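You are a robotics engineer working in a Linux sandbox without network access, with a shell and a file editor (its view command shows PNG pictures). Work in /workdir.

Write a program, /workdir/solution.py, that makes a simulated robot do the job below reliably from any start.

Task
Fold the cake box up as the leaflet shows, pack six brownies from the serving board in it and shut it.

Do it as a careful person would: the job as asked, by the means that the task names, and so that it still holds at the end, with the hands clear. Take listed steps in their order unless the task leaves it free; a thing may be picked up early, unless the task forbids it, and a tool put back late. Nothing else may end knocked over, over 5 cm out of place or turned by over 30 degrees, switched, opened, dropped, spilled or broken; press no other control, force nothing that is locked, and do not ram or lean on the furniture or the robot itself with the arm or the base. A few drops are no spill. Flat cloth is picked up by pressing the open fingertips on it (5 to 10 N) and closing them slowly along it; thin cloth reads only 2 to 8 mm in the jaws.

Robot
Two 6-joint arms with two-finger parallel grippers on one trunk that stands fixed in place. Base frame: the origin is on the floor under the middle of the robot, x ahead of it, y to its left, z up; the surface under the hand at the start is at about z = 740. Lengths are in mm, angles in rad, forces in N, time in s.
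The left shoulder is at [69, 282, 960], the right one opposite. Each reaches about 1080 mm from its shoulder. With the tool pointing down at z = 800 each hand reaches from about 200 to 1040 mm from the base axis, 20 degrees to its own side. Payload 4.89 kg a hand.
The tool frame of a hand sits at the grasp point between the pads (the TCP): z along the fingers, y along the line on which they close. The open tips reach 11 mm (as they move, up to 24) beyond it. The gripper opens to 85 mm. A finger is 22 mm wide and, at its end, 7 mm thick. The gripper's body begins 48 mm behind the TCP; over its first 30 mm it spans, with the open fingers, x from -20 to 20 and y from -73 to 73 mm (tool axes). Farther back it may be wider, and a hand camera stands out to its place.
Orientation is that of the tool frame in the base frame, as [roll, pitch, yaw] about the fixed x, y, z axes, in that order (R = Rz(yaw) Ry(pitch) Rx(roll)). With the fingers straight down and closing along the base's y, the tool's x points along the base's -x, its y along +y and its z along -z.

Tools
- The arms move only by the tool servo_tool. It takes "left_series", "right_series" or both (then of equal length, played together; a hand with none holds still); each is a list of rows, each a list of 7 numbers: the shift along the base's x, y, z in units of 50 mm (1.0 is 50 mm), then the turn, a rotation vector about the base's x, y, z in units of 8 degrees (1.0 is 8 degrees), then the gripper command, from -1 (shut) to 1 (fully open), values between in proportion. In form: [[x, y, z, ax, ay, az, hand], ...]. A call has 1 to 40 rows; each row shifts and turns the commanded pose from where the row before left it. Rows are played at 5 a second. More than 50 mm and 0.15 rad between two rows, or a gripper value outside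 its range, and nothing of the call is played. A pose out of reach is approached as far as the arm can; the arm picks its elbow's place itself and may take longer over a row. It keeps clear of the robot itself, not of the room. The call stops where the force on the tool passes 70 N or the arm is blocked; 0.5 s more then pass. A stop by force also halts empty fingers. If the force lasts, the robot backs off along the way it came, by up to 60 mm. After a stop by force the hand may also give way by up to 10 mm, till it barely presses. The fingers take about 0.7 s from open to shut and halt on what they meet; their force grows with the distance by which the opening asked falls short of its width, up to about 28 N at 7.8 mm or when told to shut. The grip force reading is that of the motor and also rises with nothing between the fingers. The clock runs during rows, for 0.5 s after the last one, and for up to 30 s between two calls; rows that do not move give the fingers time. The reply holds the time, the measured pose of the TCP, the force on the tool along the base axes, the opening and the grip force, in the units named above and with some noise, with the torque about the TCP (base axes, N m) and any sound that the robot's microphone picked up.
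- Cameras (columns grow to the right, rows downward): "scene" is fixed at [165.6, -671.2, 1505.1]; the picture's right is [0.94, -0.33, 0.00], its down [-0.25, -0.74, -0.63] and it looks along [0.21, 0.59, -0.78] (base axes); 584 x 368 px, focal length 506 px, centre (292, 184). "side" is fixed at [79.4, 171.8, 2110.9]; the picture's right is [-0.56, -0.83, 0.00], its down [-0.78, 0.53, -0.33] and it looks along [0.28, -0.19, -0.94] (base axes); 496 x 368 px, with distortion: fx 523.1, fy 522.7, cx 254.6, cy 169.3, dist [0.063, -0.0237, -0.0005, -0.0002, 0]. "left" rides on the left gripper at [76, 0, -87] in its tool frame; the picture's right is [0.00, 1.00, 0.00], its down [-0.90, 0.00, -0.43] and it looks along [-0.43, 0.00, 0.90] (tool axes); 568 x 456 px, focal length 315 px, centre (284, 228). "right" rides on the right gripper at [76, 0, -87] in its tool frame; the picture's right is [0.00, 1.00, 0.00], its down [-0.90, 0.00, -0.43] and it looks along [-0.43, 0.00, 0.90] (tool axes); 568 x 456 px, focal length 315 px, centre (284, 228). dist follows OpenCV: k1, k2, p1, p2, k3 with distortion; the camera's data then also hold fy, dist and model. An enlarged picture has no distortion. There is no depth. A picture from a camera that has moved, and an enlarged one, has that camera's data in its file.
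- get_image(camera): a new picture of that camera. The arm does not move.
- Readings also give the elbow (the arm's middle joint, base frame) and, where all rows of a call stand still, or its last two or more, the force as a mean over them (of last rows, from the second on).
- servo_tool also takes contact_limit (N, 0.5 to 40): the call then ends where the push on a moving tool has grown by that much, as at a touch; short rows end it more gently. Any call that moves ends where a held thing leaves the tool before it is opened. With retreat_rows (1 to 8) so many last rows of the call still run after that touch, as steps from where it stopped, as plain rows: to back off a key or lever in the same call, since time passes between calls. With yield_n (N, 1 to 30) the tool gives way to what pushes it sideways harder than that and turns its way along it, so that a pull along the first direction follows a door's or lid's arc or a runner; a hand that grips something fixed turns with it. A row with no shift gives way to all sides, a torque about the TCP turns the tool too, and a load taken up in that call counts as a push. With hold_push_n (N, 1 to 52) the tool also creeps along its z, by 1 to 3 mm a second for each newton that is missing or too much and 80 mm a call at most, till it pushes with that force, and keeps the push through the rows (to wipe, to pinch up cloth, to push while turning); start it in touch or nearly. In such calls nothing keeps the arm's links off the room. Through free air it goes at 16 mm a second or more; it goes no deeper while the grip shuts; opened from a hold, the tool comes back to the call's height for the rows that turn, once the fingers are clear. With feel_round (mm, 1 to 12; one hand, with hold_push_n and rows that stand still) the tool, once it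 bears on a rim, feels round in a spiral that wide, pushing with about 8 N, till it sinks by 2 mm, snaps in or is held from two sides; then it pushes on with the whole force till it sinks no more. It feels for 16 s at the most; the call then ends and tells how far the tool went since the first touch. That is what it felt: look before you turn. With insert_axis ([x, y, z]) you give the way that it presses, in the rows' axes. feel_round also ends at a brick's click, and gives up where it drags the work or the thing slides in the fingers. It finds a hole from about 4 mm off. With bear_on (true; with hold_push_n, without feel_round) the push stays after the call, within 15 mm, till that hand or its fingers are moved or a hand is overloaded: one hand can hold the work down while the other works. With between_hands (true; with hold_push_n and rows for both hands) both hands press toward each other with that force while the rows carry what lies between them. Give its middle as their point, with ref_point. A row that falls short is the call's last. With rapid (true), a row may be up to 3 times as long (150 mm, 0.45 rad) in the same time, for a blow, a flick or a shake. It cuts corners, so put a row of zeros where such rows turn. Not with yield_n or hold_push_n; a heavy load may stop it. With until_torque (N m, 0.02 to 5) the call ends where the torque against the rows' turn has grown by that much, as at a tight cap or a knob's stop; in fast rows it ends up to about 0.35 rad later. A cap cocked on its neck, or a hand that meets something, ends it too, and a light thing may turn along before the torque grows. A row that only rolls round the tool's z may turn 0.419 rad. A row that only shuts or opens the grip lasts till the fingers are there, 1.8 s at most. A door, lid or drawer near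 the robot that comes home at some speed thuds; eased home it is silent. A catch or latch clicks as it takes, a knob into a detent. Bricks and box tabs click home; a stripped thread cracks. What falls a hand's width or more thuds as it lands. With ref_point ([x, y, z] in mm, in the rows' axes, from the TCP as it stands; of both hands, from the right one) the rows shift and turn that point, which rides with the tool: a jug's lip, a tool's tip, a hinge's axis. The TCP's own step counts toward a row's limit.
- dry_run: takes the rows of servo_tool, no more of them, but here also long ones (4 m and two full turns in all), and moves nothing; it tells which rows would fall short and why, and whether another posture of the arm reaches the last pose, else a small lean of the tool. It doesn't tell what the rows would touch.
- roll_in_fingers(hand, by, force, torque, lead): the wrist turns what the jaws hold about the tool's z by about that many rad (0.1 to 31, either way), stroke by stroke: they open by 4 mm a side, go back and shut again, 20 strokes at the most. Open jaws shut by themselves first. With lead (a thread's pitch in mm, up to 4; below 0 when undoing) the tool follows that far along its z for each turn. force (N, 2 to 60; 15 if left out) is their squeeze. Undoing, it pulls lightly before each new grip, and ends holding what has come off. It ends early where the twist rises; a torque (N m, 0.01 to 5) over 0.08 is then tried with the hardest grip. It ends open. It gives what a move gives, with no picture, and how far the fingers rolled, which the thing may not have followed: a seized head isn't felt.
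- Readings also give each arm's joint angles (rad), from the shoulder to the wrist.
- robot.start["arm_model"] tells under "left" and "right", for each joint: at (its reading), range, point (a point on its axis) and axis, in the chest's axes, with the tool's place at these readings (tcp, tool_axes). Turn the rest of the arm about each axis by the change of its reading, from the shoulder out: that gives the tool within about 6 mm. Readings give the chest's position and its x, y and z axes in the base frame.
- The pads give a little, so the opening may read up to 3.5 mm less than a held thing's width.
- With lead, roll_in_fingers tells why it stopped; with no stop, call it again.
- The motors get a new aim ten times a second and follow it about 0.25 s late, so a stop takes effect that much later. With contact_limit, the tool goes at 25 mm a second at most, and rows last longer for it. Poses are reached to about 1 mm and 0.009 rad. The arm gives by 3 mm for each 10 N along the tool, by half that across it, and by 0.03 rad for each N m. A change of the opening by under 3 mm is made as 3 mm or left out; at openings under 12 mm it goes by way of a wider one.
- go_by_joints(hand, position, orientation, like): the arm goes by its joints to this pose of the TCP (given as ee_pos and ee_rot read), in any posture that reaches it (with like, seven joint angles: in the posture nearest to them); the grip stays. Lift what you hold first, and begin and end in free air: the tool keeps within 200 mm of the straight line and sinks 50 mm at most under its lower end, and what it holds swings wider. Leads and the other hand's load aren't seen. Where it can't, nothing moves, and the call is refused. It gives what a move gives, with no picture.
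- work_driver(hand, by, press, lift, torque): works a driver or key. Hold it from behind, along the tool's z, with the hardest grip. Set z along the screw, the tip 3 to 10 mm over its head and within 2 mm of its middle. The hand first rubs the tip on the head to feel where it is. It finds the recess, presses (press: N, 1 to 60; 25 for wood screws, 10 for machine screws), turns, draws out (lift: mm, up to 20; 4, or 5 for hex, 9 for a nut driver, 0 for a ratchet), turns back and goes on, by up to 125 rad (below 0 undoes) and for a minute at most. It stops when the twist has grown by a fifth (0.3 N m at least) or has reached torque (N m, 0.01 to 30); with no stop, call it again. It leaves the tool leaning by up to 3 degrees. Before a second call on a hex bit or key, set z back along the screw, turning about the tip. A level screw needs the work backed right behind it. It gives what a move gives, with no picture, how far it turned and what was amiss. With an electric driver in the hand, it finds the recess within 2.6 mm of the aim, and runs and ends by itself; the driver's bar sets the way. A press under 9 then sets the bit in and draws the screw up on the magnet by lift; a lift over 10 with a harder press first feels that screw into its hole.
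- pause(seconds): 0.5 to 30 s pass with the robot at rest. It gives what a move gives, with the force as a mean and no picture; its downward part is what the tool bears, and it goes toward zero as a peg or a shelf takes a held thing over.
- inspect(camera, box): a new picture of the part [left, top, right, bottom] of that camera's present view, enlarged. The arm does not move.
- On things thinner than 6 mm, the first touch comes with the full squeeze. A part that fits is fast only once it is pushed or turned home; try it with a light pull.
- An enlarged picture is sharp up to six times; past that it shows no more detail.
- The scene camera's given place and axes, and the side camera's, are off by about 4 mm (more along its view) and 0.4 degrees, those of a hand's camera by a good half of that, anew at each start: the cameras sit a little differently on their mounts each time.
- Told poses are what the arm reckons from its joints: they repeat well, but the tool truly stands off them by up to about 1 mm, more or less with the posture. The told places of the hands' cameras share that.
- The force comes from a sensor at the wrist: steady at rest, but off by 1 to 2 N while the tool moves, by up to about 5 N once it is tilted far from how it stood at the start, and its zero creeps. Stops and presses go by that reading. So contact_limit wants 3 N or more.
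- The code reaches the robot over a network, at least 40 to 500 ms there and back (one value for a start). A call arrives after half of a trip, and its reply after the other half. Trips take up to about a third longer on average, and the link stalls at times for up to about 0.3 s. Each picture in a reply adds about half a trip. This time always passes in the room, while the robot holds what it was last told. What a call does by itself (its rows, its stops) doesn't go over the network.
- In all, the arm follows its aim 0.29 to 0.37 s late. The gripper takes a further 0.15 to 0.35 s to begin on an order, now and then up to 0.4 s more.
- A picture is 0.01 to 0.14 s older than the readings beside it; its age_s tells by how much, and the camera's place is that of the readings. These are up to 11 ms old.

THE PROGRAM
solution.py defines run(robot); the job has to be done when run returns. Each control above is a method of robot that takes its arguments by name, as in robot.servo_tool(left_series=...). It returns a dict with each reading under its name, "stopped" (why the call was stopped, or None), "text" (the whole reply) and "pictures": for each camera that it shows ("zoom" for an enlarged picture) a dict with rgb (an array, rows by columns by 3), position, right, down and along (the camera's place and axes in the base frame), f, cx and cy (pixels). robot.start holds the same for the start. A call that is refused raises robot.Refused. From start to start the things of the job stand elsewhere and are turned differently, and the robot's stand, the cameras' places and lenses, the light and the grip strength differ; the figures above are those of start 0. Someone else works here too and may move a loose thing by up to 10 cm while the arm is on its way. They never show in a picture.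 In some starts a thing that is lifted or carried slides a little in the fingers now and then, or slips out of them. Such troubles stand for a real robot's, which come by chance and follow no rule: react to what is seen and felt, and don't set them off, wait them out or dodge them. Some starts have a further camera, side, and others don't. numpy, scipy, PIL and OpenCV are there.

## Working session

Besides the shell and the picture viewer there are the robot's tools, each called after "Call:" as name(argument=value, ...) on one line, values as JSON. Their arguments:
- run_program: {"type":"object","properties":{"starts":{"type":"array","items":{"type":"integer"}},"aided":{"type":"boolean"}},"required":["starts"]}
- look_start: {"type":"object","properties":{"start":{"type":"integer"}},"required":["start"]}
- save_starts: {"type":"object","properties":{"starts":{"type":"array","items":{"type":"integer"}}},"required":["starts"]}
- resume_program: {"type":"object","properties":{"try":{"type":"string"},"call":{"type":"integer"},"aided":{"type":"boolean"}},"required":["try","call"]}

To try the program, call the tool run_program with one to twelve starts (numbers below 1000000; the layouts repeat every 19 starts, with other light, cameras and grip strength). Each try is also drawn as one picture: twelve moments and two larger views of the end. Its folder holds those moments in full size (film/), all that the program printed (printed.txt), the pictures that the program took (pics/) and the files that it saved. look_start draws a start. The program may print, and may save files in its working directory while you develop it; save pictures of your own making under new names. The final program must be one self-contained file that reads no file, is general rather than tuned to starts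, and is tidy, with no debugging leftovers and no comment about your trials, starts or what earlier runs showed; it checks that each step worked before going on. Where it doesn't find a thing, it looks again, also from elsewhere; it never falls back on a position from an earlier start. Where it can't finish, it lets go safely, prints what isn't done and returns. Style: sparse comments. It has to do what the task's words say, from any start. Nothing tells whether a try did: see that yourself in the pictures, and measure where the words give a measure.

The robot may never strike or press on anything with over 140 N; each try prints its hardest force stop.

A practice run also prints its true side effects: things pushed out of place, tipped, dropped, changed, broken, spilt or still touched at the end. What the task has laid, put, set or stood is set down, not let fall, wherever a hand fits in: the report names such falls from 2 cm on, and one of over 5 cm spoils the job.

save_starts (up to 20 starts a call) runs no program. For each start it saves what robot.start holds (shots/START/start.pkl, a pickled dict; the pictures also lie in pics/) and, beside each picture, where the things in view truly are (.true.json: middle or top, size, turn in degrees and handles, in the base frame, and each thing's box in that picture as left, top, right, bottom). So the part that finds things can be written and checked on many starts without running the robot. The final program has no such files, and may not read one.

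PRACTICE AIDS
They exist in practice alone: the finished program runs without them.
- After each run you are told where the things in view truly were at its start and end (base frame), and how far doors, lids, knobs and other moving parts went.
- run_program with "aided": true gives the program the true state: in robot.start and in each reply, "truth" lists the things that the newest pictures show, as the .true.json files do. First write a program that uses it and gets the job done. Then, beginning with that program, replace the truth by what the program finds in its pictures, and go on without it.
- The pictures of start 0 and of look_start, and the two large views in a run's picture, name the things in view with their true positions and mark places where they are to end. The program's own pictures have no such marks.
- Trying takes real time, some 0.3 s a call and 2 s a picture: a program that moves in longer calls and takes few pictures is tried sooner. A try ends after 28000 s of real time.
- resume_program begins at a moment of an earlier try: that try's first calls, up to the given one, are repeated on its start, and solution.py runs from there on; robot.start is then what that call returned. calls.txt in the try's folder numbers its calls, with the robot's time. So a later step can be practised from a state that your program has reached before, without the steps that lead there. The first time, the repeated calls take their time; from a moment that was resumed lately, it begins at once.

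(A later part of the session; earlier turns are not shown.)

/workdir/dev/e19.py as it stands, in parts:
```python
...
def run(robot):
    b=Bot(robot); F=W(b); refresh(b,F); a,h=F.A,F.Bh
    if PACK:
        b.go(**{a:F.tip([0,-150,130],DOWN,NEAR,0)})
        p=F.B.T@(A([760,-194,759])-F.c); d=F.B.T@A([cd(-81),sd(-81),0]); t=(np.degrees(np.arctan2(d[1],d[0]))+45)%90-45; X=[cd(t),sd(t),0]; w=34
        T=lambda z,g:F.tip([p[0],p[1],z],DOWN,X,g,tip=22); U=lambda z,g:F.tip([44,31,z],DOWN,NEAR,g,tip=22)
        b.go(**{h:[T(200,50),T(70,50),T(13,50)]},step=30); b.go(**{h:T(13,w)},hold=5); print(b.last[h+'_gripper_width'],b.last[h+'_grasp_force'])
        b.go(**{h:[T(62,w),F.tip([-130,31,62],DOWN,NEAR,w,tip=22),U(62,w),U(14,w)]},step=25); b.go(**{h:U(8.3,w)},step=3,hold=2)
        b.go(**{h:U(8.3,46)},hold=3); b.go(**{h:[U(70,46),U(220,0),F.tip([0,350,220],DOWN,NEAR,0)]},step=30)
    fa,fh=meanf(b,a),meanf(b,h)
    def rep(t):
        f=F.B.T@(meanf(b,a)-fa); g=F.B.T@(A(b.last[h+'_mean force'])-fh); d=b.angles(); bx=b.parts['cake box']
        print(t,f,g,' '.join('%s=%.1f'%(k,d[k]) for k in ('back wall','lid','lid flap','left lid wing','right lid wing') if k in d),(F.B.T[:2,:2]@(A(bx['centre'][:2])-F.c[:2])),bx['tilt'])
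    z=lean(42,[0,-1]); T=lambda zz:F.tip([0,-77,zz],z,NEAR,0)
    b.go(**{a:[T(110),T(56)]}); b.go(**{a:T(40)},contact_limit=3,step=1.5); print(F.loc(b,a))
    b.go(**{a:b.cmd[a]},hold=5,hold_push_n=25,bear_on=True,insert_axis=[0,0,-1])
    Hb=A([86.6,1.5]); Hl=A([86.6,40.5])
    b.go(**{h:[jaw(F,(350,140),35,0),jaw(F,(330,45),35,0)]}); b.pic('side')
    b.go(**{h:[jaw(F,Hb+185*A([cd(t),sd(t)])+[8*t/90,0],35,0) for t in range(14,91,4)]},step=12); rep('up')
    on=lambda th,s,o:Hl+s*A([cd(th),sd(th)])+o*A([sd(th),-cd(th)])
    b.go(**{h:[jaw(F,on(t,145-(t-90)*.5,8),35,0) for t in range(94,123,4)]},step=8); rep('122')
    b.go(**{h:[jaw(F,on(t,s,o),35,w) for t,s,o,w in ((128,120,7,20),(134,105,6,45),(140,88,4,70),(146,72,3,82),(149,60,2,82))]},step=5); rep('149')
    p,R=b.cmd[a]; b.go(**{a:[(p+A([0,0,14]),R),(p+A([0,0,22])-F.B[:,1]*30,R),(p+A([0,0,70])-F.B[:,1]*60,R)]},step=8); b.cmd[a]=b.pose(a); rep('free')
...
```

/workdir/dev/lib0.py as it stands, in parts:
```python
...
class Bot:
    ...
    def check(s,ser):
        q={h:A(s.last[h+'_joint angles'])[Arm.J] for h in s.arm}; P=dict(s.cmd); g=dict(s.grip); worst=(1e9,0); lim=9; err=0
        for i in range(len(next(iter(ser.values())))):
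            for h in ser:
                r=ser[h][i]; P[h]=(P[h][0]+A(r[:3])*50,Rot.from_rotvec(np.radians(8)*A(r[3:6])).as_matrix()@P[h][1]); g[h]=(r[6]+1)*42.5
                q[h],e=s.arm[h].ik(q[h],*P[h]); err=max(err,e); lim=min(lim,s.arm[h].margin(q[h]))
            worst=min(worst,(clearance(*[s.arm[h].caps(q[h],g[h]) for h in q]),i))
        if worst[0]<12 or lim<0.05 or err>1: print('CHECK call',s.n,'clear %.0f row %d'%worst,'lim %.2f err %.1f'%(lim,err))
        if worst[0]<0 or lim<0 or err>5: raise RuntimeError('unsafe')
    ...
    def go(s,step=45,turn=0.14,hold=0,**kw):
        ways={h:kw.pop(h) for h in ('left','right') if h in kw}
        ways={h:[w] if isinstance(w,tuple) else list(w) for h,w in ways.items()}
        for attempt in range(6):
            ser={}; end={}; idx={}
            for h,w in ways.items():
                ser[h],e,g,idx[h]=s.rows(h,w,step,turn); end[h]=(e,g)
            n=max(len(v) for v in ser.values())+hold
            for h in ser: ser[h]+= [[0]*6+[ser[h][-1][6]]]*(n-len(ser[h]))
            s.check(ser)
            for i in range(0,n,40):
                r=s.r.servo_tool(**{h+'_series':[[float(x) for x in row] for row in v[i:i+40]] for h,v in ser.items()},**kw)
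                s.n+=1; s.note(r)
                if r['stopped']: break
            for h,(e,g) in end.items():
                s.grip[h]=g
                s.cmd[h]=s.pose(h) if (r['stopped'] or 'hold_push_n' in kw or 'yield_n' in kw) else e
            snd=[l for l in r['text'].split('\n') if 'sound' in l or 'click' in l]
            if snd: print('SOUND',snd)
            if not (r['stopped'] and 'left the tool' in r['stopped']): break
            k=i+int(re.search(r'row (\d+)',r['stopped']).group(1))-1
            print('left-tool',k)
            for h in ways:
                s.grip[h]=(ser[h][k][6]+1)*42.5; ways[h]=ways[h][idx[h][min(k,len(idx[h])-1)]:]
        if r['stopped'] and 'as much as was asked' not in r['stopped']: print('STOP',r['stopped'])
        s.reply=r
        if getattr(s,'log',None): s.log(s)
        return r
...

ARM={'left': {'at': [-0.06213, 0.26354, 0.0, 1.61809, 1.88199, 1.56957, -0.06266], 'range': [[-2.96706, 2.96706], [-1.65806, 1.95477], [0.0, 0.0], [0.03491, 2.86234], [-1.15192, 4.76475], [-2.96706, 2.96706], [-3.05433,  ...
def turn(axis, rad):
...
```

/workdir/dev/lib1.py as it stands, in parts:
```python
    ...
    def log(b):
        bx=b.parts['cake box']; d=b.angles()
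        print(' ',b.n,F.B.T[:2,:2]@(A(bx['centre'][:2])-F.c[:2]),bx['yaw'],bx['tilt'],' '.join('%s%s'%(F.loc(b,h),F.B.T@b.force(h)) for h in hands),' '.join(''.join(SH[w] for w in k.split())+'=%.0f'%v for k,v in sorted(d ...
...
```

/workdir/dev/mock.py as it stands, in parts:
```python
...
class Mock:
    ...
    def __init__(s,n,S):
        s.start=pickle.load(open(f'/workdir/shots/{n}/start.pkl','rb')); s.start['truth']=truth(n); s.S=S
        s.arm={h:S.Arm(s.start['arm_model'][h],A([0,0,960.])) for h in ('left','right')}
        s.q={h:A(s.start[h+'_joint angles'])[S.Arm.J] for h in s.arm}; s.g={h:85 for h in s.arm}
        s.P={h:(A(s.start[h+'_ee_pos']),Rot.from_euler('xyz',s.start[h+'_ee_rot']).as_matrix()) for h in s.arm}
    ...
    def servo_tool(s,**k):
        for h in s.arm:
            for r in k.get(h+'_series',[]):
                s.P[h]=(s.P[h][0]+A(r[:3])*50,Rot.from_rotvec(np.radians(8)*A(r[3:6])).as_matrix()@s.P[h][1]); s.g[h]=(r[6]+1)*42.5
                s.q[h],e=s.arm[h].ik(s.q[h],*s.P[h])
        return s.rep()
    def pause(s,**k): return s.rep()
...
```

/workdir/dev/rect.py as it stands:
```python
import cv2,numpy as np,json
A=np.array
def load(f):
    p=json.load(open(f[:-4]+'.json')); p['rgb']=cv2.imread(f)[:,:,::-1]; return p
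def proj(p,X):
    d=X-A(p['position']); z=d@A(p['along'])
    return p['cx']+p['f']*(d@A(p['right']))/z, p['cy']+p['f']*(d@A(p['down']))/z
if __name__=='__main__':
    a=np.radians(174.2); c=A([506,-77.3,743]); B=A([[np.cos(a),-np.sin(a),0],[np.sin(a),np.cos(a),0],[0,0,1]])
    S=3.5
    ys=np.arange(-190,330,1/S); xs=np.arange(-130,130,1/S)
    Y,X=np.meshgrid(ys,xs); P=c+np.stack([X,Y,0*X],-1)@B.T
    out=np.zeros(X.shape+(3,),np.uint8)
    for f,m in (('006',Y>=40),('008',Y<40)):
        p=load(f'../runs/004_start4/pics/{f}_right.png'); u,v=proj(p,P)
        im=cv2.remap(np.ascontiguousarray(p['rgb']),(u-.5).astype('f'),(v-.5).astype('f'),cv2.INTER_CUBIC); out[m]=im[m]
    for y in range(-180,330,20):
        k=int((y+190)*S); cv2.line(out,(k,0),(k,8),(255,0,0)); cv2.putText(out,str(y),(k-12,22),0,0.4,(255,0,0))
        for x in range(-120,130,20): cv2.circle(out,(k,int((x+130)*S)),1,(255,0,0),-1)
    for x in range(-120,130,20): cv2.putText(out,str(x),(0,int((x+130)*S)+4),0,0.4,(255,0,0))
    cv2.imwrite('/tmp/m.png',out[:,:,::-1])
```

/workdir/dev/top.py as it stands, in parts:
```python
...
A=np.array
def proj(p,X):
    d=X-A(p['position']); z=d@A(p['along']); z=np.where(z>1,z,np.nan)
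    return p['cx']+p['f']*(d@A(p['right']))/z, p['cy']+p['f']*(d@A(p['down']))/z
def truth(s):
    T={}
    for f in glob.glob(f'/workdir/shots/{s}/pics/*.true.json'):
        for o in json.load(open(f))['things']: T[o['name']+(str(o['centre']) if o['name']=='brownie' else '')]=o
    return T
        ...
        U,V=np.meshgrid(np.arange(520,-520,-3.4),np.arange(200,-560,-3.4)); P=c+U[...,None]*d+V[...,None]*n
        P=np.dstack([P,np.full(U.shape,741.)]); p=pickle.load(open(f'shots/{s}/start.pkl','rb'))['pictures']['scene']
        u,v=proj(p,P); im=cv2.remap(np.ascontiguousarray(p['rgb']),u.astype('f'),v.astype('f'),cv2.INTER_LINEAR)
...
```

View /tmp/m.png

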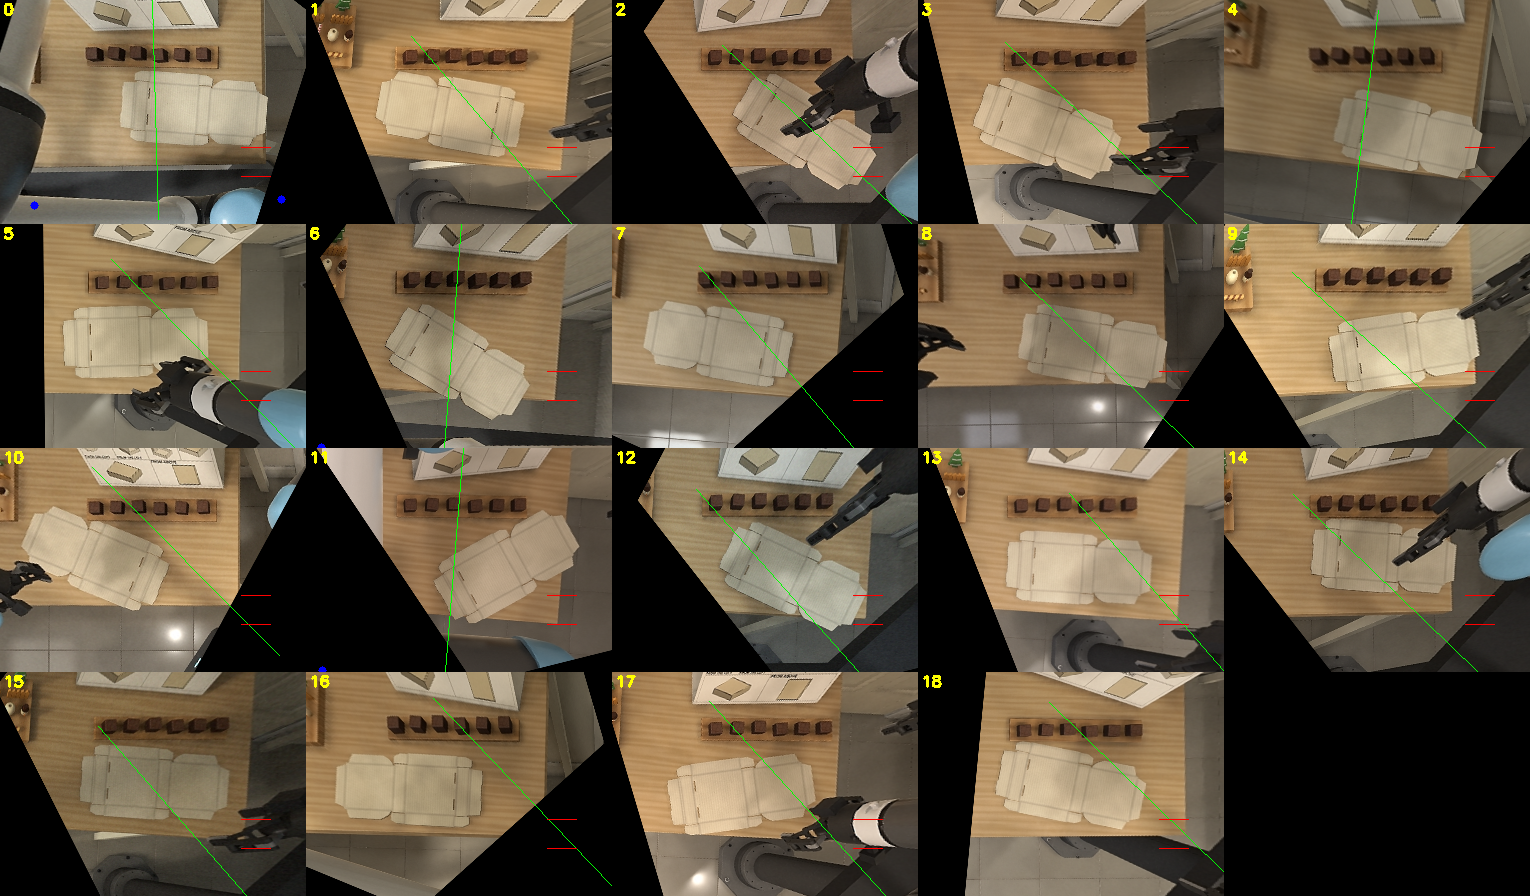

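```bash
cd /workdir; cat > dev/cols.py <<'E'
import sys; sys.path.insert(0,'dev')
from top import *
np.set_printoptions(precision=2,suppress=True,linewidth=200)
def samp(p,P):
    u,v=proj(p,P); h,w=p['rgb'].shape[:2]; ok=(u>1)&(u<w-2)&(v>1)&(v<h-2)
    c=p['rgb'][v[ok].astype(int),u[ok].astype(int)].astype(float); 
    if len(c)<10: return None
    c=np.log(c+2); return np.median(np.c_[c[:,2]-c[:,0],c[:,1]-(c[:,0]+c[:,2])/2,c[:,1]],0)
for s in range(19):
    T=truth(s); br=A([o['centre'] for o in T.values() if o['name']=='brownie']); st=pickle.load(open(f'shots/{s}/start.pkl','rb'))
    bx=T['cake box']; a=np.radians(bx['yaw']); R=A([[np.cos(a),-np.sin(a),0],[np.sin(a),np.cos(a),0],[0,0,1]])
    rng=np.random.default_rng(0); card=A(bx['centre'])+np.c_[rng.uniform(-70,70,400),rng.uniform(-150,280,400),np.zeros(400)]@R.T
    c=br.mean(0); d=np.linalg.svd(br-c)[2][0]; d*=np.sign(d[1]); n=A([d[1],-d[0],0])
    tab=c*[1,1,0]+[0,0,740]+rng.uniform(-250,350,(1500,1))*d+rng.uniform(-300,-50,(1500,1))*n; l=(tab-bx['centre'])@R; tab=tab[(abs(l[:,0])>130)|(l[:,1]<-185)|(l[:,1]>330)]
    flo=c*[1,1,0]+[0,0,740]+rng.uniform(-250,350,(400,1))*d+rng.uniform(-470,-410,(400,1))*n
    bro=np.repeat(br,20,0)+[0,0,11]+np.c_[rng.uniform(-10,10,(120,2)),np.zeros(120)]
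    out=''
    for cam in ('scene','left','right'):
        p=st['pictures'][cam]; t=samp(p,tab); k=samp(p,card); f=samp(p,flo); b=samp(p,bro)
        if t is None or k is None: continue
        if cam=='scene' or s%3==0: print(s,cam[:2],'T',t,'card',k-t,'floor',None if f is None else f-t,'br',None if b is None else b-t)
E
python3 dev/cols.py
```

```text
0 sc T [-0.44  0.07  4.96] card [ 0.24 -0.02  0.28] floor [ 0.44 -0.06 -0.91] br [-0.12 -0.12 -0.81]
1 sc T [-0.67  0.09  4.98] card [ 0.32 -0.03  0.27] floor [ 0.42 -0.06 -0.53] br [-0.19 -0.13 -0.82]
2 sc T [-0.61  0.06  4.89] card [ 0.28 -0.03  0.15] floor [ 0.39 -0.05 -0.42] br [-0.13 -0.12 -0.92]
3 sc T [-0.66  0.07  4.83] card [ 0.32 -0.03  0.29] floor [ 0.51 -0.06 -0.35] br [-0.14 -0.05 -0.77]
3 le T [-0.64  0.06  4.58] card [ 0.31 -0.02  0.41] floor [ 0.52 -0.06  0.5 ] br [-0.02 -0.09 -0.85]
4 sc T [-0.54  0.08  4.67] card [ 0.29 -0.03  0.32] floor [ 0.35 -0.05 -0.36] br [-0.14 -0.03 -0.8 ]
5 sc T [-0.57  0.09  4.93] card [ 0.28 -0.03  0.21] floor [ 0.43 -0.06 -0.36] br [-0.08 -0.12 -0.87]
6 sc T [-0.59  0.08  4.78] card [ 0.32 -0.03  0.32] floor [ 0.4  -0.04 -0.14] br [-0.11 -0.11 -0.99]
6 le T [-0.6   0.06  4.87] card [ 0.28 -0.02  0.16] floor None br [-0.1  -0.12 -0.95]
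7 sc T [-0.53  0.07  4.74] card [ 0.31 -0.03  0.31] floor [ 0.37 -0.05  0.04] br [-0.08 -0.12 -0.82]
8 sc T [-0.56  0.06  4.83] card [ 0.27 -0.02  0.05] floor [ 0.41 -0.06 -0.19] br [-0.1  -0.12 -0.92]
9 sc T [-0.57  0.09  5.09] card [ 0.3  -0.03  0.2 ] floor [ 0.36 -0.04 -0.34] br [-0.13 -0.13 -0.96]
9 le T [-0.63  0.06  4.92] card [ 0.29 -0.03  0.21] floor [ 0.41 -0.06 -0.08] br [-0.07 -0.1  -1.07]
10 sc T [-0.58  0.08  5.01] card [ 0.29 -0.03  0.19] floor [ 0.39 -0.06 -0.22] br [-0.1  -0.12 -0.9 ]
11 sc T [-0.64  0.05  4.7 ] card [ 0.31 -0.02  0.34] floor [ 0.38 -0.04 -0.26] br [-0.11 -0.12 -0.85]
12 sc T [-0.42  0.08  4.9 ] card [ 0.3  -0.03  0.23] floor [ 0.4  -0.04 -0.48] br [-0.11 -0.13 -0.89]
12 le T [-0.52  0.07  4.69] card [ 0.29 -0.02  0.09] floor [ 0.42 -0.05 -0.19] br [-0.14 -0.12 -0.98]
13 sc T [-0.56  0.06  4.99] card [ 0.29 -0.03  0.24] floor [ 0.38 -0.05 -0.47] br [-0.13 -0.13 -0.83]
14 sc T [-0.62  0.08  4.82] card [ 0.3  -0.03  0.14] floor [ 0.38 -0.04 -0.43] br [-0.12 -0.07 -0.83]
15 sc T [-0.61  0.09  4.62] card [ 0.3  -0.02  0.21] floor [ 0.4  -0.05 -0.5 ] br [-0.25 -0.12 -1.01]
15 le T [-0.67  0.08  4.72] card [ 0.28 -0.02  0.18] floor [ 0.43 -0.06  0.02] br [-0.15 -0.1  -0.98]
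16 sc T [-0.65  0.09  4.69] card [ 0.3  -0.02  0.36] floor [ 0.33 -0.04 -0.28] br [-0.08 -0.11 -0.78]
17 sc T [-0.64  0.08  4.86] card [ 0.29 -0.03  0.34] floor [ 0.39 -0.06 -0.41] br [-0.13 -0.12 -0.79]
18 sc T [-0.58  0.07  5.01] card [ 0.27 -0.02  0.18] floor [ 0.37 -0.04 -0.15] br [-0.11 -0.12 -0.95]
18 le T [-0.57  0.09  5.02] card [ 0.27 -0.03  0.21] floor [ 0.43 -0.06 -0.  ] br [-0.1  -0.12 -0.98]
18 ri T [-0.5   0.07  4.8 ] card [ 0.23 -0.01  0.28] floor None br [ 0.2  -0.06 -0.79]
```

```bash
cd /workdir/dev; sed -i 's/S=3.5/S=3.2/' rect.py; python3 rect.py
```

```text
(no output)
```

View /tmp/m.png

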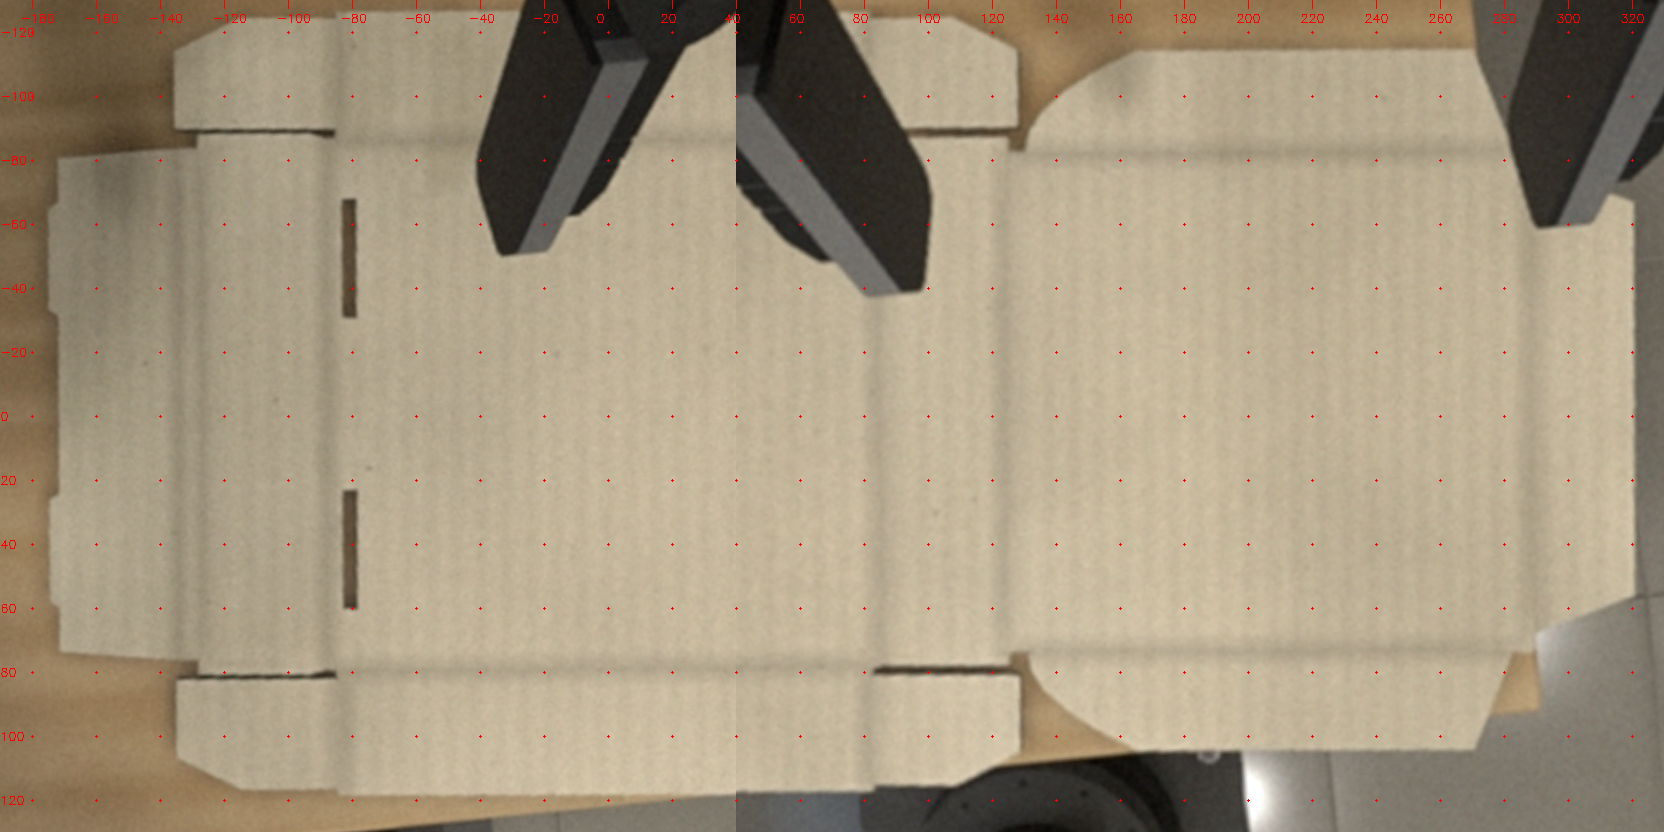

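```bash
cd /workdir/dev; cat > p1.py <<'E'
"""Fold the cake box as its leaflet shows, pack six brownies in it and shut it.

One hand holds the card down while the other folds. Card springs back, so each crease is
bent well past the angle at which it is to rest. Lengths are in mm, angles in degrees.
"""
import re

import cv2
import numpy as np
from scipy.optimize import least_squares
from scipy.spatial.transform import Rotation

TABLE = 740.0
NEAR, BACK, UP = np.eye(3)

# The blank in its own frame: x across, y toward the lid, z up from the table.
CARD = 3.0
SIDE_HINGE, SIDE_WIDTH = 81.3, 39.7
EAR_HINGE = 83.0
FRONT_HINGE, BACK_HINGE, WALL = -86.5, 86.6, 39.0
WING_HINGE, WING_WIDTH = 77.0, 31.5
LID_LENGTH, FLAP_WIDTH = 163.2, 30.2
FLAP_HINGE = BACK_HINGE + WALL + LID_LENGTH

BROWNIE, BROWNIE_HEIGHT = 38.0, 22.0
BOARD_LENGTH, BOARD_WIDTH, BOARD_HEIGHT = 440.0, 75.0, 8.0

# Half the breadth of a fingertip, measured across the line on which the fingers close.
FINGER = 11.0


class Stuck(Exception):
    """A step did not work out."""


def sin(angle):
    return np.sin(np.radians(angle))


def cos(angle):
    return np.cos(np.radians(angle))


def polar(radius, angle):
    return radius * np.array([cos(angle), sin(angle)])


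def bearing(vector):
    return np.degrees(np.arctan2(vector[1], vector[0]))


def wrap(angle, period=360):
    return (angle + period / 2) % period - period / 2


def unit(vector):
    return np.asarray(vector, float) / np.linalg.norm(vector)


def rotation(vector):
    return Rotation.from_rotvec(vector).as_matrix()


def tip_reach(opening):
    return np.interp(opening, [0, 20, 45, 65, 85], [23.7, 23.5, 21.5, 17.5, 11.0])


class Frame:
    """A frame on the table whose y points along `heading`; `side` = -1 mirrors its x."""

    def __init__(self, x, y, heading, side=1):
        self.origin, self.heading, self.side = np.array([x, y, TABLE]), heading, side
        self.axes = np.array([[side * sin(heading), cos(heading), 0],
                              [-side * cos(heading), sin(heading), 0], [0, 0, 1]])

    def shifted(self, dx, dy, turn=0):
        return Frame(*self.to_base([dx, dy, 0])[:2], self.heading + turn, self.side)

    def to_base(self, points):
        return np.asarray(points, float) @ self.axes.T + self.origin

    def from_base(self, points):
        return (np.asarray(points, float) - self.origin) @ self.axes

    def pose(self, at, opening=0, lean=0, toward=BACK, camera=NEAR):
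        """The hand with the middle of its fingertips at `at`, leaning to the side `toward`."""
        z = self.axes @ (-unit(toward) * sin(lean) - UP * cos(lean))
        y = unit(np.cross(z, self.axes @ camera))
        return self.to_base(at) - z * tip_reach(opening), np.c_[np.cross(y, z), y, z], opening

    def jaws(self, one, other):
        """The hand with the inner corners of its fingertips at two points (y, z)."""
        front, back = sorted((np.array(one, float), np.array(other, float)), key=lambda p: p[0])
        return self.pose([0, *(front + back) / 2], np.linalg.norm(back - front), -bearing(back - front))


# ---------------------------------------------------------------- arms


class Arm:
    """Kinematics and rough shape of one arm."""

    JOINTS = [0, 1, 3, 4, 5, 6]

    def __init__(self, model, chest):
        self.zero, self.limits, self.points, self.axes = (
            np.array(model[key], float)[self.JOINTS] for key in ("at", "range", "point", "axis"))
        self.points += chest
        self.axes /= np.linalg.norm(self.axes, axis=1, keepdims=True)
        self.tcp = np.add(model["tcp"], chest)
        self.tool = Rotation.from_matrix(np.transpose(model["tool_axes"])).as_matrix()

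    def forward(self, joints):
        turned, shift, points, axes = np.eye(3), np.zeros(3), [], []
        for point, axis, turn in zip(self.points, self.axes,
                                     rotation(self.axes * (joints - self.zero)[:, None])):
            points.append(turned @ point + shift)
            axes.append(turned @ axis)
            shift, turned = shift + turned @ (point - turn @ point), turned @ turn
        return turned @ self.tcp + shift, turned @ self.tool, np.array(points), np.array(axes)

    def inverse(self, joints, pose):
        """Joints for the pose, near the given ones, and their margin (rad; below 0: no reach)."""
        for _ in range(30):
            tcp, tool, points, axes = self.forward(joints)
            error = np.r_[pose[0] - tcp, 300 * Rotation.from_matrix(pose[1] @ tool.T).as_rotvec()]
            if np.linalg.norm(error) < 0.5:
                break
            jacobian = np.r_[np.cross(axes, tcp - points).T, 300 * axes.T]
            step = jacobian.T @ np.linalg.solve(jacobian @ jacobian.T + 25 * np.eye(6), error)
            joints = joints + step * min(1, 0.3 / np.abs(step).max())
        else:
            return joints, -1.0
        wrist_radius = np.linalg.norm((points[4] - points[0])[:2])
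        return joints, min(*(joints - self.limits[:, 0]), *(self.limits[:, 1] - joints),
                           abs(np.sin(joints[4])), (wrist_radius - 160) / 150)

    def capsules(self, joints, opening):
        tcp, tool, points, axes = self.forward(joints)
        tip, y, spread = tip_reach(opening), opening / 2, opening / 85
        hand = [((0, 0, -80), (0, 0, -270), 42), ((40, 0, -120), (80, 0, -100), 25),
                ((-43, 0, -92), (-43, 0, -110), 22)]
        for s in (-1, 1):
            hand += [((0, s * (y + 3), tip - 8), (0, s * (y + 5), tip - 42), 12),
                     ((0, s * (y + 5), tip - 45), (0, s * 20, -70), 19),
                     ((0, s * (y + 18), tip - 52), (0, s * (53 + 12 * spread), -62 - 22 * spread), 17)]
        out = axes[1] * np.sign(axes[1] @ (points[1] - points[0]))
        elbow = points[2] + out * ((points[1] - points[2]) @ out)
        down = axes[4] * np.sign(axes[4] @ (tcp - points[4]))
        links = [(points[4] - 15 * down, points[4] + 100 * down), (points[4], points[3] - 15 * out),
                 (points[3], points[2]), (points[2], elbow + 15 * out), (elbow, points[1])]
        return (np.r_[np.array([part[:2] for part in hand]) @ tool.T + tcp, links],
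                np.r_[[part[2] for part in hand], 45, 45, 45, 62, 60])


def clearance(one, other):
    """The smallest gap between two sets of capsules."""
    u, v = np.diff(one[0], axis=1), np.diff(other[0], axis=1).transpose(1, 0, 2)
    w = one[0][:, None, 0] - other[0][None, :, 0]
    uu, vv, uv, uw, vw = ((a * b).sum(-1) for a, b in ((u, u), (v, v), (u, v), (u, w), (v, w)))
    s = np.clip((uv * vw - uw * vv) / np.maximum(uu * vv - uv * uv, 1e-6), 0, 1)
    t = np.clip((uv * s + vw) / vv, 0, 1)
    s = np.clip((uv * t - uw) / uu, 0, 1)
    gap = np.linalg.norm(w + u * s[..., None] - v * t[..., None], axis=-1)
    return (gap - one[1][:, None] - other[1]).min()


class Hand:
    """One hand, moved through poses (TCP, tool axes, opening)."""

    def __init__(self, robot, name, readings):
        self.robot, self.name, self.readings = robot, name, readings
        self.arm = Arm(readings["arm_model"][name], readings["chest position"])
        self.aim = (*self.measured(), self.read("gripper_width").clip(0, 85))
        self.other, self.clicks, self.camera_error = None, 0, np.zeros(6)

    def read(self, key):
        return np.array(self.readings[f"{self.name}_{key}"], float)

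    def measured(self):
        return self.read("ee_pos"), Rotation.from_euler("xyz", self.read("ee_rot")).as_matrix()

    def joints(self):
        return self.read("joint angles")[Arm.JOINTS]

    def tip(self):
        tcp, tool = self.measured()
        return tcp + tool[:, 2] * tip_reach(self.aim[2])

    def force(self):
        self.readings.update(self.robot.pause(seconds=0.6))
        return self.read("mean force")

    def view(self):
        picture = self.robot.get_image(camera=self.name)["pictures"][self.name]
        return View(picture, self.camera_error)

    def offset(self, shift, opening=None):
        return self.aim[0] + shift, self.aim[1], self.aim[2] if opening is None else opening

    def path(self, poses, step):
        path = [self.aim]
        for tcp, tool, opening in poses:
            tcp0, tool0, opening0 = path[-1]
            turn = Rotation.from_matrix(tool @ tool0.T).as_rotvec()
            count = int(np.ceil(max(np.linalg.norm(tcp - tcp0) / step, np.linalg.norm(turn) / 0.13, 0.5)))
            path += [(tcp0 + k * (tcp - tcp0), rotation(k * turn) @ tool0, opening0 + k * (opening - opening0))
                     for k in np.arange(1, count + 1) / count]
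        return path[1:]

    def room(self, path):
        """The least joint margin along a path, and the least gap to the other arm."""
        other = self.other.arm.capsules(self.other.joints(), self.other.aim[2])
        joints, margins, gaps = self.joints(), [], []
        for pose in path:
            joints, margin = self.arm.inverse(joints, pose)
            margins.append(margin)
            gaps.append(clearance(self.arm.capsules(joints, pose[2]), other))
        return min(margins), min(gaps)

    def can(self, *poses):
        margin, gap = self.room(self.path(poses, 40))
        return margin > 0.1 and gap > 10

    def move(self, *poses, step=40, rest=0, **options):
        """Go through the poses, `step` mm a row. Tells whether a touch ended the move."""
        path = self.path(poses, step)
        margin, gap = self.room(path)
        if margin < 0 or gap < 0:
            raise Stuck(f"the {self.name} arm has no room for a move")
        path += path[-1:] * rest
        while path:
            rows = [[*(b[0] - a[0]) / 50, *Rotation.from_matrix(b[1] @ a[1].T).as_rotvec(degrees=True) / 8,
                     np.clip(b[2] / 42.5 - 1, -1, 1)] for a, b in zip([self.aim] + path, path[:40])]
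            reply = self.robot.servo_tool(**{self.name + "_series": np.array(rows).tolist()}, **options)
            self.readings.update(reply)
            self.clicks += "".join(re.findall(r"heard:.*", reply["text"])).count("click")
            if not reply["stopped"]:
                self.aim, path = path[len(rows) - 1], path[len(rows):]
                continue
            row = re.search(r"row (\d+)", reply["stopped"])
            done = min(int(row[1]), len(rows)) if row else len(rows)
            self.aim = (*self.measured(), path[done - 1][2])
            if "left the tool" in reply["stopped"]:
                path = self.path(path[done:], max(step, 5))
            elif "contact_limit" in options:
                return True
            else:
                raise Stuck(f"the {self.name} hand was stopped: {reply['stopped']}")
        return False

    def touch(self, pose):
        return self.move(pose, step=1.5, contact_limit=3)

    def press(self, force):
        self.move(self.aim, rest=5, hold_push_n=force, bear_on=True, insert_axis=[0, 0, -1])
        self.aim = (*self.measured(), self.aim[2])

    def let_go(self, shift=(0, 0, 0), step=8):
        """End a press. Its aim lay deeper than the hand, so the aim is taken anew in free air."""
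        self.move(self.offset(UP * 30), self.offset(UP * 36 + shift), step=step, rest=3)
        self.aim = (*self.measured(), self.aim[2])

    def travel(self, pose, height=0):
        """Go to a pose with the fingertips no lower than `height`, nor than at either end."""
        tips = [p[0] + p[1][:, 2] * tip_reach(p[2]) for p in (self.aim, pose)]
        level = max(TABLE + height, tips[0][2], tips[1][2])
        self.move(self.offset(UP * (level - tips[0][2])), (pose[0] + UP * (level - tips[1][2]), *pose[1:]),
                  pose, rest=1)


# ---------------------------------------------------------------- vision


class View:
    """A picture and its camera; `error` shifts and turns the camera in its own axes."""

    def __init__(self, picture, error=np.zeros(6)):
        self.picture = picture
        self.place(error)
        self.rgb = np.asarray(picture["rgb"], np.float32) + 2
        smooth = np.log(cv2.GaussianBlur(self.rgb, (0, 0), 1.0))
        self.hue, self.light = smooth[..., 2] - smooth[..., 0], smooth[..., 1]
        self.green = self.light - (smooth[..., 0] + smooth[..., 2]) / 2
        lit = self.light > np.percentile(self.light, 80) - 0.6
        self.wood_hue = np.percentile(self.hue[lit], 15) + 0.02
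        self.wood_light = np.median(self.light[lit & (self.hue < self.wood_hue + 0.08)])

    def place(self, error):
        told = np.transpose([self.picture[key] for key in ("right", "down", "along")])
        self.origin = self.picture["position"] + told @ error[:3]
        self.axes = told @ rotation(error[3:])

    def pixels(self, points):
        local = (points - self.origin) @ self.axes
        return (self.picture["f"] * local[..., :2] / np.maximum(local[..., 2:], 1)
                + [self.picture["cx"] - 0.5, self.picture["cy"] - 0.5])

    def points(self, pixels, z):
        """Where the pixels' rays meet the level z."""
        flat = (pixels - np.array([self.picture["cx"] - 0.5, self.picture["cy"] - 0.5])) / self.picture["f"]
        rays = flat @ self.axes[:, :2].T + self.axes[:, 2]
        return self.origin + rays * ((z - self.origin[2]) / rays[..., 2])[..., None]

    def sample(self, image, points):
        pixels = self.pixels(points).astype(np.float32)
        return cv2.remap(image, pixels[..., 0], pixels[..., 1], cv2.INTER_LINEAR, borderValue=[np.nan] * 4)

    def card_map(self):
        """1 on card, which is paler in hue than the wood, 0 on wood, NaN where it is dark."""
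        card = np.clip((self.hue - self.wood_hue) / 0.26, 0, 1)
        return np.where(self.light > self.wood_light - 0.7, card, np.nan).astype(np.float32)

    def brownie_map(self):
        return ((self.light < self.wood_light - 0.5) & (self.hue < self.wood_hue + 0.25)
                & (self.green < np.median(self.green) - 0.07))


def outline(*corners, z=CARD, sides=(1, -1)):
    """Points and outward normals along a line that has the card on its left, and its mirror image."""
    rows = []
    for a, b in zip(np.array(corners, float), np.array(corners[1:], float)):
        along, length = unit(b - a), np.linalg.norm(b - a)
        for t in np.arange(2 + (length - 4) % 4 / 2, length - 1.9, 4):
            x, y = a + along * t
            rows += [(s * x, y, z, s * along[1], -along[0], 0) for s in sides]
    return np.array(rows)


def side_outline(s):
    return outline((84.7, -133.5), (109, -133.5), (119.5, -113.5), (119.5, -83), (121, -83), (121, 83),
                   (119.5, 83), (119.5, 108), (109, 128), (84.7, 128), sides=[s])


def wing_outline(s):
    return outline((85, 133.1), (93, 139.6), (101, 149.6), (108.5, 163.6), (108.5, 270), (77, 282), sides=[s])


FRONT = outline((0, -169.5), (28, -169.5), (31, -172.5), (59, -172.5), (62, -169.5), (76.5, -169.5),
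                (79.5, -132.3))
SLOTS = np.r_[outline((27, -77.3), (63.5, -77.3)), outline((63.5, -81.7), (27, -81.7))]
BACK_WALL = outline((83, 96), (83, 125.6))
FLAP = outline((72, 288.8), (61, 319), (0, 319))
LID = np.r_[wing_outline(1), wing_outline(-1), FLAP]
BLANK = np.r_[FRONT, side_outline(1), side_outline(-1), LID]
RIM = outline((0, -88), (80.9, -88), (80.9, 80), z=41.5)


def search(views, edges, frame, radius, turns):
    """The frame, within `radius` of the given one, in which level edges match the pictures best."""
    cell, middle = 4.0, edges[:, :3].mean(0)
    arm = int(np.linalg.norm(edges[:, :3] - middle, axis=1).max() / cell) + 5
    half = int(radius / cell) + arm
    centre = frame.to_base(middle)
    grid = centre + cell * np.dstack([*np.mgrid[-half:half + 1, -half:half + 1], np.zeros((2 * half + 1,) * 2)])
    maps = np.array([view.sample(view.card_map(), grid) for view in views]) - 0.5
    card = (np.nansum(maps, 0) / np.maximum(np.isfinite(maps).sum(0), 1)).astype(np.float32)
    best = (-1, frame)
    for turn in turns:
        axes = frame.shifted(0, 0, turn).axes
        kernel = np.zeros((2 * arm + 1,) * 2, np.float32)
        for out in (-11, -5, 5, 11):
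            cells = np.rint((edges[:, :3] + out * edges[:, 3:] - middle) @ axes.T / cell).astype(int) + arm
            np.add.at(kernel, (cells[:, 0], cells[:, 1]), -np.sign(out) / (2 * len(edges)))
        score = cv2.filter2D(card, -1, kernel)[arm:-arm, arm:-arm]
        if score.max() > best[0]:
            found = grid[arm:-arm, arm:-arm][np.unravel_index(score.argmax(), score.shape)] - axes @ middle
            best = (score.max(), Frame(*found[:2], frame.heading + turn, frame.side))
    return best


def find_edges(view, frame, edges, reach):
    """Which edge points show a step from card to wood within `reach`, and at which pixels."""
    offsets = np.arange(-reach - 2, reach + 2.1, 0.5)
    points, normals = frame.to_base(edges[:, :3]), edges[:, 3:] @ frame.axes.T
    lines = points[:, None] + normals[:, None] * offsets[:, None]
    rgb = np.mean([view.sample(view.rgb, lines + t * np.cross(UP, normals)[:, None])
                   for t in (-1.5, -0.5, 0.5, 1.5)], 0)
    red = rgb[..., 0]
    pale = (rgb[..., 2] * np.exp(-view.wood_hue) - red) / 0.33
    inside = sum(pale[:, k:k - 8] for k in range(4)) / 4
    outside = sum(pale[:, k + 5:pale.shape[1] + k - 3] for k in range(4)) / 4
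    level = red[:, 1:-7]
    plausible = ((inside > 0.55 * level) & (inside < 1.6 * level) & (outside < 0.5 * level)
                 & (red[:, 7:-1] > 0.25 * level) & (level > 0.55 * np.exp(view.wood_light)))
    step = np.nan_to_num(inside - outside)
    peak = np.where(plausible, step, 0).argmax(1).clip(1, step.shape[1] - 2)
    rows = np.arange(len(edges))
    before, top, after = (step[rows, peak + k] for k in (-1, 0, 1))
    found = plausible[rows, peak] & (top > 0.45 * level[rows, peak]) & (top >= np.maximum(before, after))
    at = offsets[peak + 4] + 0.25 * (after - before) / np.maximum(2 * top - before - after, 1e-3)
    return found, view.pixels(points + normals * at[:, None])[found]


def fit(views, frame, edges, calibrate=False):
    """Refine a frame on the edges in the views of one camera, with that camera's error if asked.

    Returns the frame, the error and which edge points were seen in their place.
    """
    error = np.zeros(6)

    def misfit(values, matches):
        moved, parts = frame.shifted(*values[:3]), []
        for view, (found, pixels) in zip(views, matches):
            if calibrate:
                view.place(values[3:])
            seen = moved.from_base(view.points(pixels, TABLE + edges[found, 2]))
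            parts.append(((seen - edges[found, :3]) * edges[found, 3:]).sum(1))
        prior = np.r_[values[:3] / 100, values[3:] / np.repeat([3, 0.005], 3)[:len(values) - 3]]
        return np.concatenate(parts + [prior])

    for reach in (12, 6, 3):
        matches = [find_edges(view, frame, edges, reach) for view in views]
        values = least_squares(misfit, np.r_[0, 0, 0, error if calibrate else []], args=(matches,),
                               loss="cauchy", f_scale=reach / 4, x_scale="jac").x
        misfit(values, matches)
        frame, error = frame.shifted(*values[:3]), values[3:] if calibrate else error
    return frame, error, np.any([find_edges(view, frame, edges, 2)[0] for view in views], 0)


def firmness(edges, seen):
    """How many of the seen edge points' worth fix a frame in its worst direction."""
    points, normals = edges[seen, :3] - edges[:, :3].mean(0), edges[seen, 3:]
    rows = np.c_[normals[:, :2], np.cross(points, normals)[:, 2] / 60]
    return np.linalg.eigvalsh(rows.T @ rows)[0]


def brownie_corners(x, y, z, heading):
    return Frame(x, y, heading).to_base([(a * BROWNIE / 2, b * BROWNIE / 2, z + c * BROWNIE_HEIGHT)
                                         for a in (-1, 1) for b in (-1, 1) for c in (0, 1)])


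def find_brownies(view, floor, mask=None):
    """Frames of the brownies in a view, fitted to their outlines; `floor` gives the level under a point."""
    mask = (view.brownie_map() if mask is None else mask).astype(np.uint8)
    mask = cv2.morphologyEx(cv2.morphologyEx(mask, cv2.MORPH_CLOSE, np.ones((3, 3))), cv2.MORPH_OPEN, np.ones((5, 5)))
    directions, found = polar(1, np.arange(0, 360, 10)), []
    for contour in cv2.findContours(mask, cv2.RETR_EXTERNAL, cv2.CHAIN_APPROX_NONE)[0]:
        pixels = contour[:, 0].astype(float)
        middle = view.points(pixels.mean(0), TABLE + 15)
        scale = (middle - view.origin) @ view.axes[:, 2] / view.picture["f"]
        if not (scale > 0 and 0.5 < cv2.contourArea(contour) * (scale / BROWNIE) ** 2 < 3):
            continue
        z, extent = floor(middle), (pixels @ directions).max(0)

        def misfit(values):
            corners = view.pixels(brownie_corners(*values[:2], z, values[2]))
            return ((corners @ directions).max(0) - extent) * scale - values[3]

        best = min((least_squares(misfit, [*middle[:2], turn, 0], loss="soft_l1") for turn in (0, 30, 60)),
                   key=lambda result: result.cost)
        if best.fun.std() < 1 + scale / 2 and abs(best.x[3]) < 2 + 1.5 * scale:
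            found.append(Frame(*best.x[:3]))
    return found
E
cat > tv.py <<'E'
import sys,pickle,time; sys.path.insert(0,'/workdir/dev')
from p1 import *
from top import truth
np.set_printoptions(precision=1,suppress=True,linewidth=200)
for s in range(19):
    st=pickle.load(open(f'/workdir/shots/{s}/start.pkl','rb')); T=truth(s); bx=T['cake box']
    V={c:View(st['pictures'][c]) for c in ('scene','left','right')}
    t=time.time(); sc,F=search(list(V.values()),BLANK,Frame(600,0,0),420,range(0,360,3))
    out='%d sc %.2f %s %.1f t%.1f'%(s,sc,F.origin[:2]-bx['centre'][:2],wrap(F.heading-bx['yaw']-90),time.time()-t)
    for c,v in V.items():
        G,_,seen=fit([v],F,BLANK); out+=' | %s %s %.1f n%d f%.0f'%(c[:2],G.origin[:2]-bx['centre'][:2],wrap(G.heading-bx['yaw']-90),seen.sum(),firmness(BLANK,seen))
    br=np.array([o['centre'] for o in T.values() if o['name']=='brownie'])
    for c,v in V.items():
        B=find_brownies(v,lambda p:8); d=np.array([np.linalg.norm(br[:,:2]-b.origin[:2],axis=1).min() for b in B]); out+=' %d+%d'%((d<12).sum(),(d>=12).sum())
    print(out)
E
python3 tv.py
```

```text
0 sc 0.76 [ 4.9 -0.6] -1.0 t0.8 | sc [ 6.3 -3. ] -0.6 n278 f75 | le [ 4.9 -0.6] -1.0 n0 f0 | ri [-0.1 -2.1] -0.0 n105 f10 0+0 0+0 1+0
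1 sc 0.82 [0.1 4.3] -1.0 t0.7 | sc [-1.4  3.5] -0.5 n289 f106 | le [0.4 1.9] -0.2 n180 f65 | ri [-3.5 -2.5] -0.2 n110 f27 0+0 0+0 0+0
2 sc 0.51 [-5.9  2.1] 0.0 t0.7 | sc [-3.  3.] -0.1 n215 f90 | le [-7.3  4.2] -0.5 n99 f13 | ri [-3.6  2. ] -0.2 n75 f7 0+0 0+0 0+0
3 sc 0.45 [2.8 5.6] 1.0 t0.7 | sc [ 3.3 13.9] -0.1 n185 f65 | le [ 2.8 -0.5] -0.2 n230 f66 | ri [1.6 2.2] 0.2 n109 f17 0+0 0+0 0+0
4 sc 0.59 [-3.1 -3.6] 0.0 t0.7 | sc [-3.6 -3.6] 0.3 n124 f48 | le [-4.1 -1.4] 0.4 n79 f8 | ri [2.5 0.2] 0.3 n81 f9 0+0 3+0 0+0
5 sc 0.76 [-0.8  2.4] 0.0 t0.9 | sc [1.1 3.5] -0.7 n257 f85 | le [1.7 2.4] -0.8 n174 f48 | ri [-1.9 -1.2] -0.3 n147 f45 0+0 0+0 0+0
6 sc 0.63 [-3.4  0.4] 0.0 t0.9 | sc [-3.9 -0.7] 0.2 n277 f84 | le [ 2. -0.] 0.3 n76 f5 | ri [-2.5 -0. ] 0.5 n47 f0 0+0 0+0 0+0
7 sc 0.82 [-0.9  2.3] 0.0 t0.7 | sc [0.8 5.3] 0.6 n266 f60 | le [1.7 0.2] -0.0 n205 f57 | ri [0.4 2. ] -0.3 n22 f0 0+0 0+0 0+0
8 sc 0.65 [0.7 1.9] 1.0 t0.7 | sc [2.8 3.6] -0.2 n193 f66 | le [-1.1  2.3] -0.4 n110 f20 | ri [-0.9 -1.2] -0.2 n133 f30 0+0 0+0 0+0
9 sc 0.66 [-5.5 -4.3] 0.0 t0.7 | sc [-3.9 -3.2] -0.2 n237 f54 | le [-1.9 -0.4] -0.2 n126 f37 | ri [ 1.5 -2.4] -0.3 n50 f2 0+1 0+0 0+0
10 sc 0.70 [ 0.9 -0.6] 1.0 t0.8 | sc [-3.9  6.2] -0.0 n220 f74 | le [-0.6 -1.5] -0.0 n317 f106 | ri [2.1 2.3] -0.2 n141 f31 0+0 0+0 0+0
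11 sc 0.65 [-0.1 -3.1] 0.0 t0.8 | sc [-2.2 -4.8] 0.2 n279 f87 | le [-0.1 -3.1] 0.0 n0 f0 | ri [-0.1 -0.2] 0.3 n147 f43 0+0 0+0 0+0
12 sc 0.71 [ 0.8 -0.4] 1.0 t0.7 | sc [-0.5 -4. ] -0.1 n254 f90 | le [ 1.9 -1.1] -0.1 n192 f52 | ri [-2.5 -5.8] 0.0 n41 f3 0+0 0+0 0+0
13 sc 0.86 [-2.2 -2.1] 0.0 t0.7 | sc [-1.4 -0.8] 0.3 n152 f56 | le [ 0.4 -2.6] 0.2 n225 f67 | ri [-0.  -3.6] 0.4 n78 f5 0+0 0+0 0+0
14 sc 0.61 [6.5 5.7] 0.0 t0.8 | sc [7.6 7.5] 0.5 n165 f57 | le [-1.  -3.2] -0.0 n176 f49 | ri [1.5 0.7] 0.3 n90 f9 0+0 0+0 0+0
15 sc 0.69 [-13.2 -17.1] 0.0 t0.7 | sc [ -8.  -15.6] -0.1 n241 f52 | le [-1.6 -2. ] -0.4 n187 f28 | ri [-11.4 -19. ] -1.0 n9 f0 0+0 0+0 0+0
16 sc 0.76 [7.4 5.6] -1.0 t0.8 | sc [10.8  7.6] 0.4 n238 f71 | le [2.9 1.9] 0.1 n244 f55 | ri [7.4 5.6] -1.0 n0 f0 0+0 0+0 0+0
17 sc 0.70 [-1.3 -0.1] 1.0 t0.7 | sc [-0.3 -1.2] -0.2 n305 f97 | le [-3.  -2.6] -0.2 n227 f54 | ri [-6.2 -0.9] -0.0 n128 f29 0+0 0+0 0+0
18 sc 0.76 [ 1.7 -1.1] 0.0 t0.8 | sc [-5. -4.] -0.3 n253 f54 | le [ 3.6 -1.3] -0.1 n251 f83 | ri [ 1.5 -0.6] 0.1 n143 f34 0+0 0+0 0+0
```

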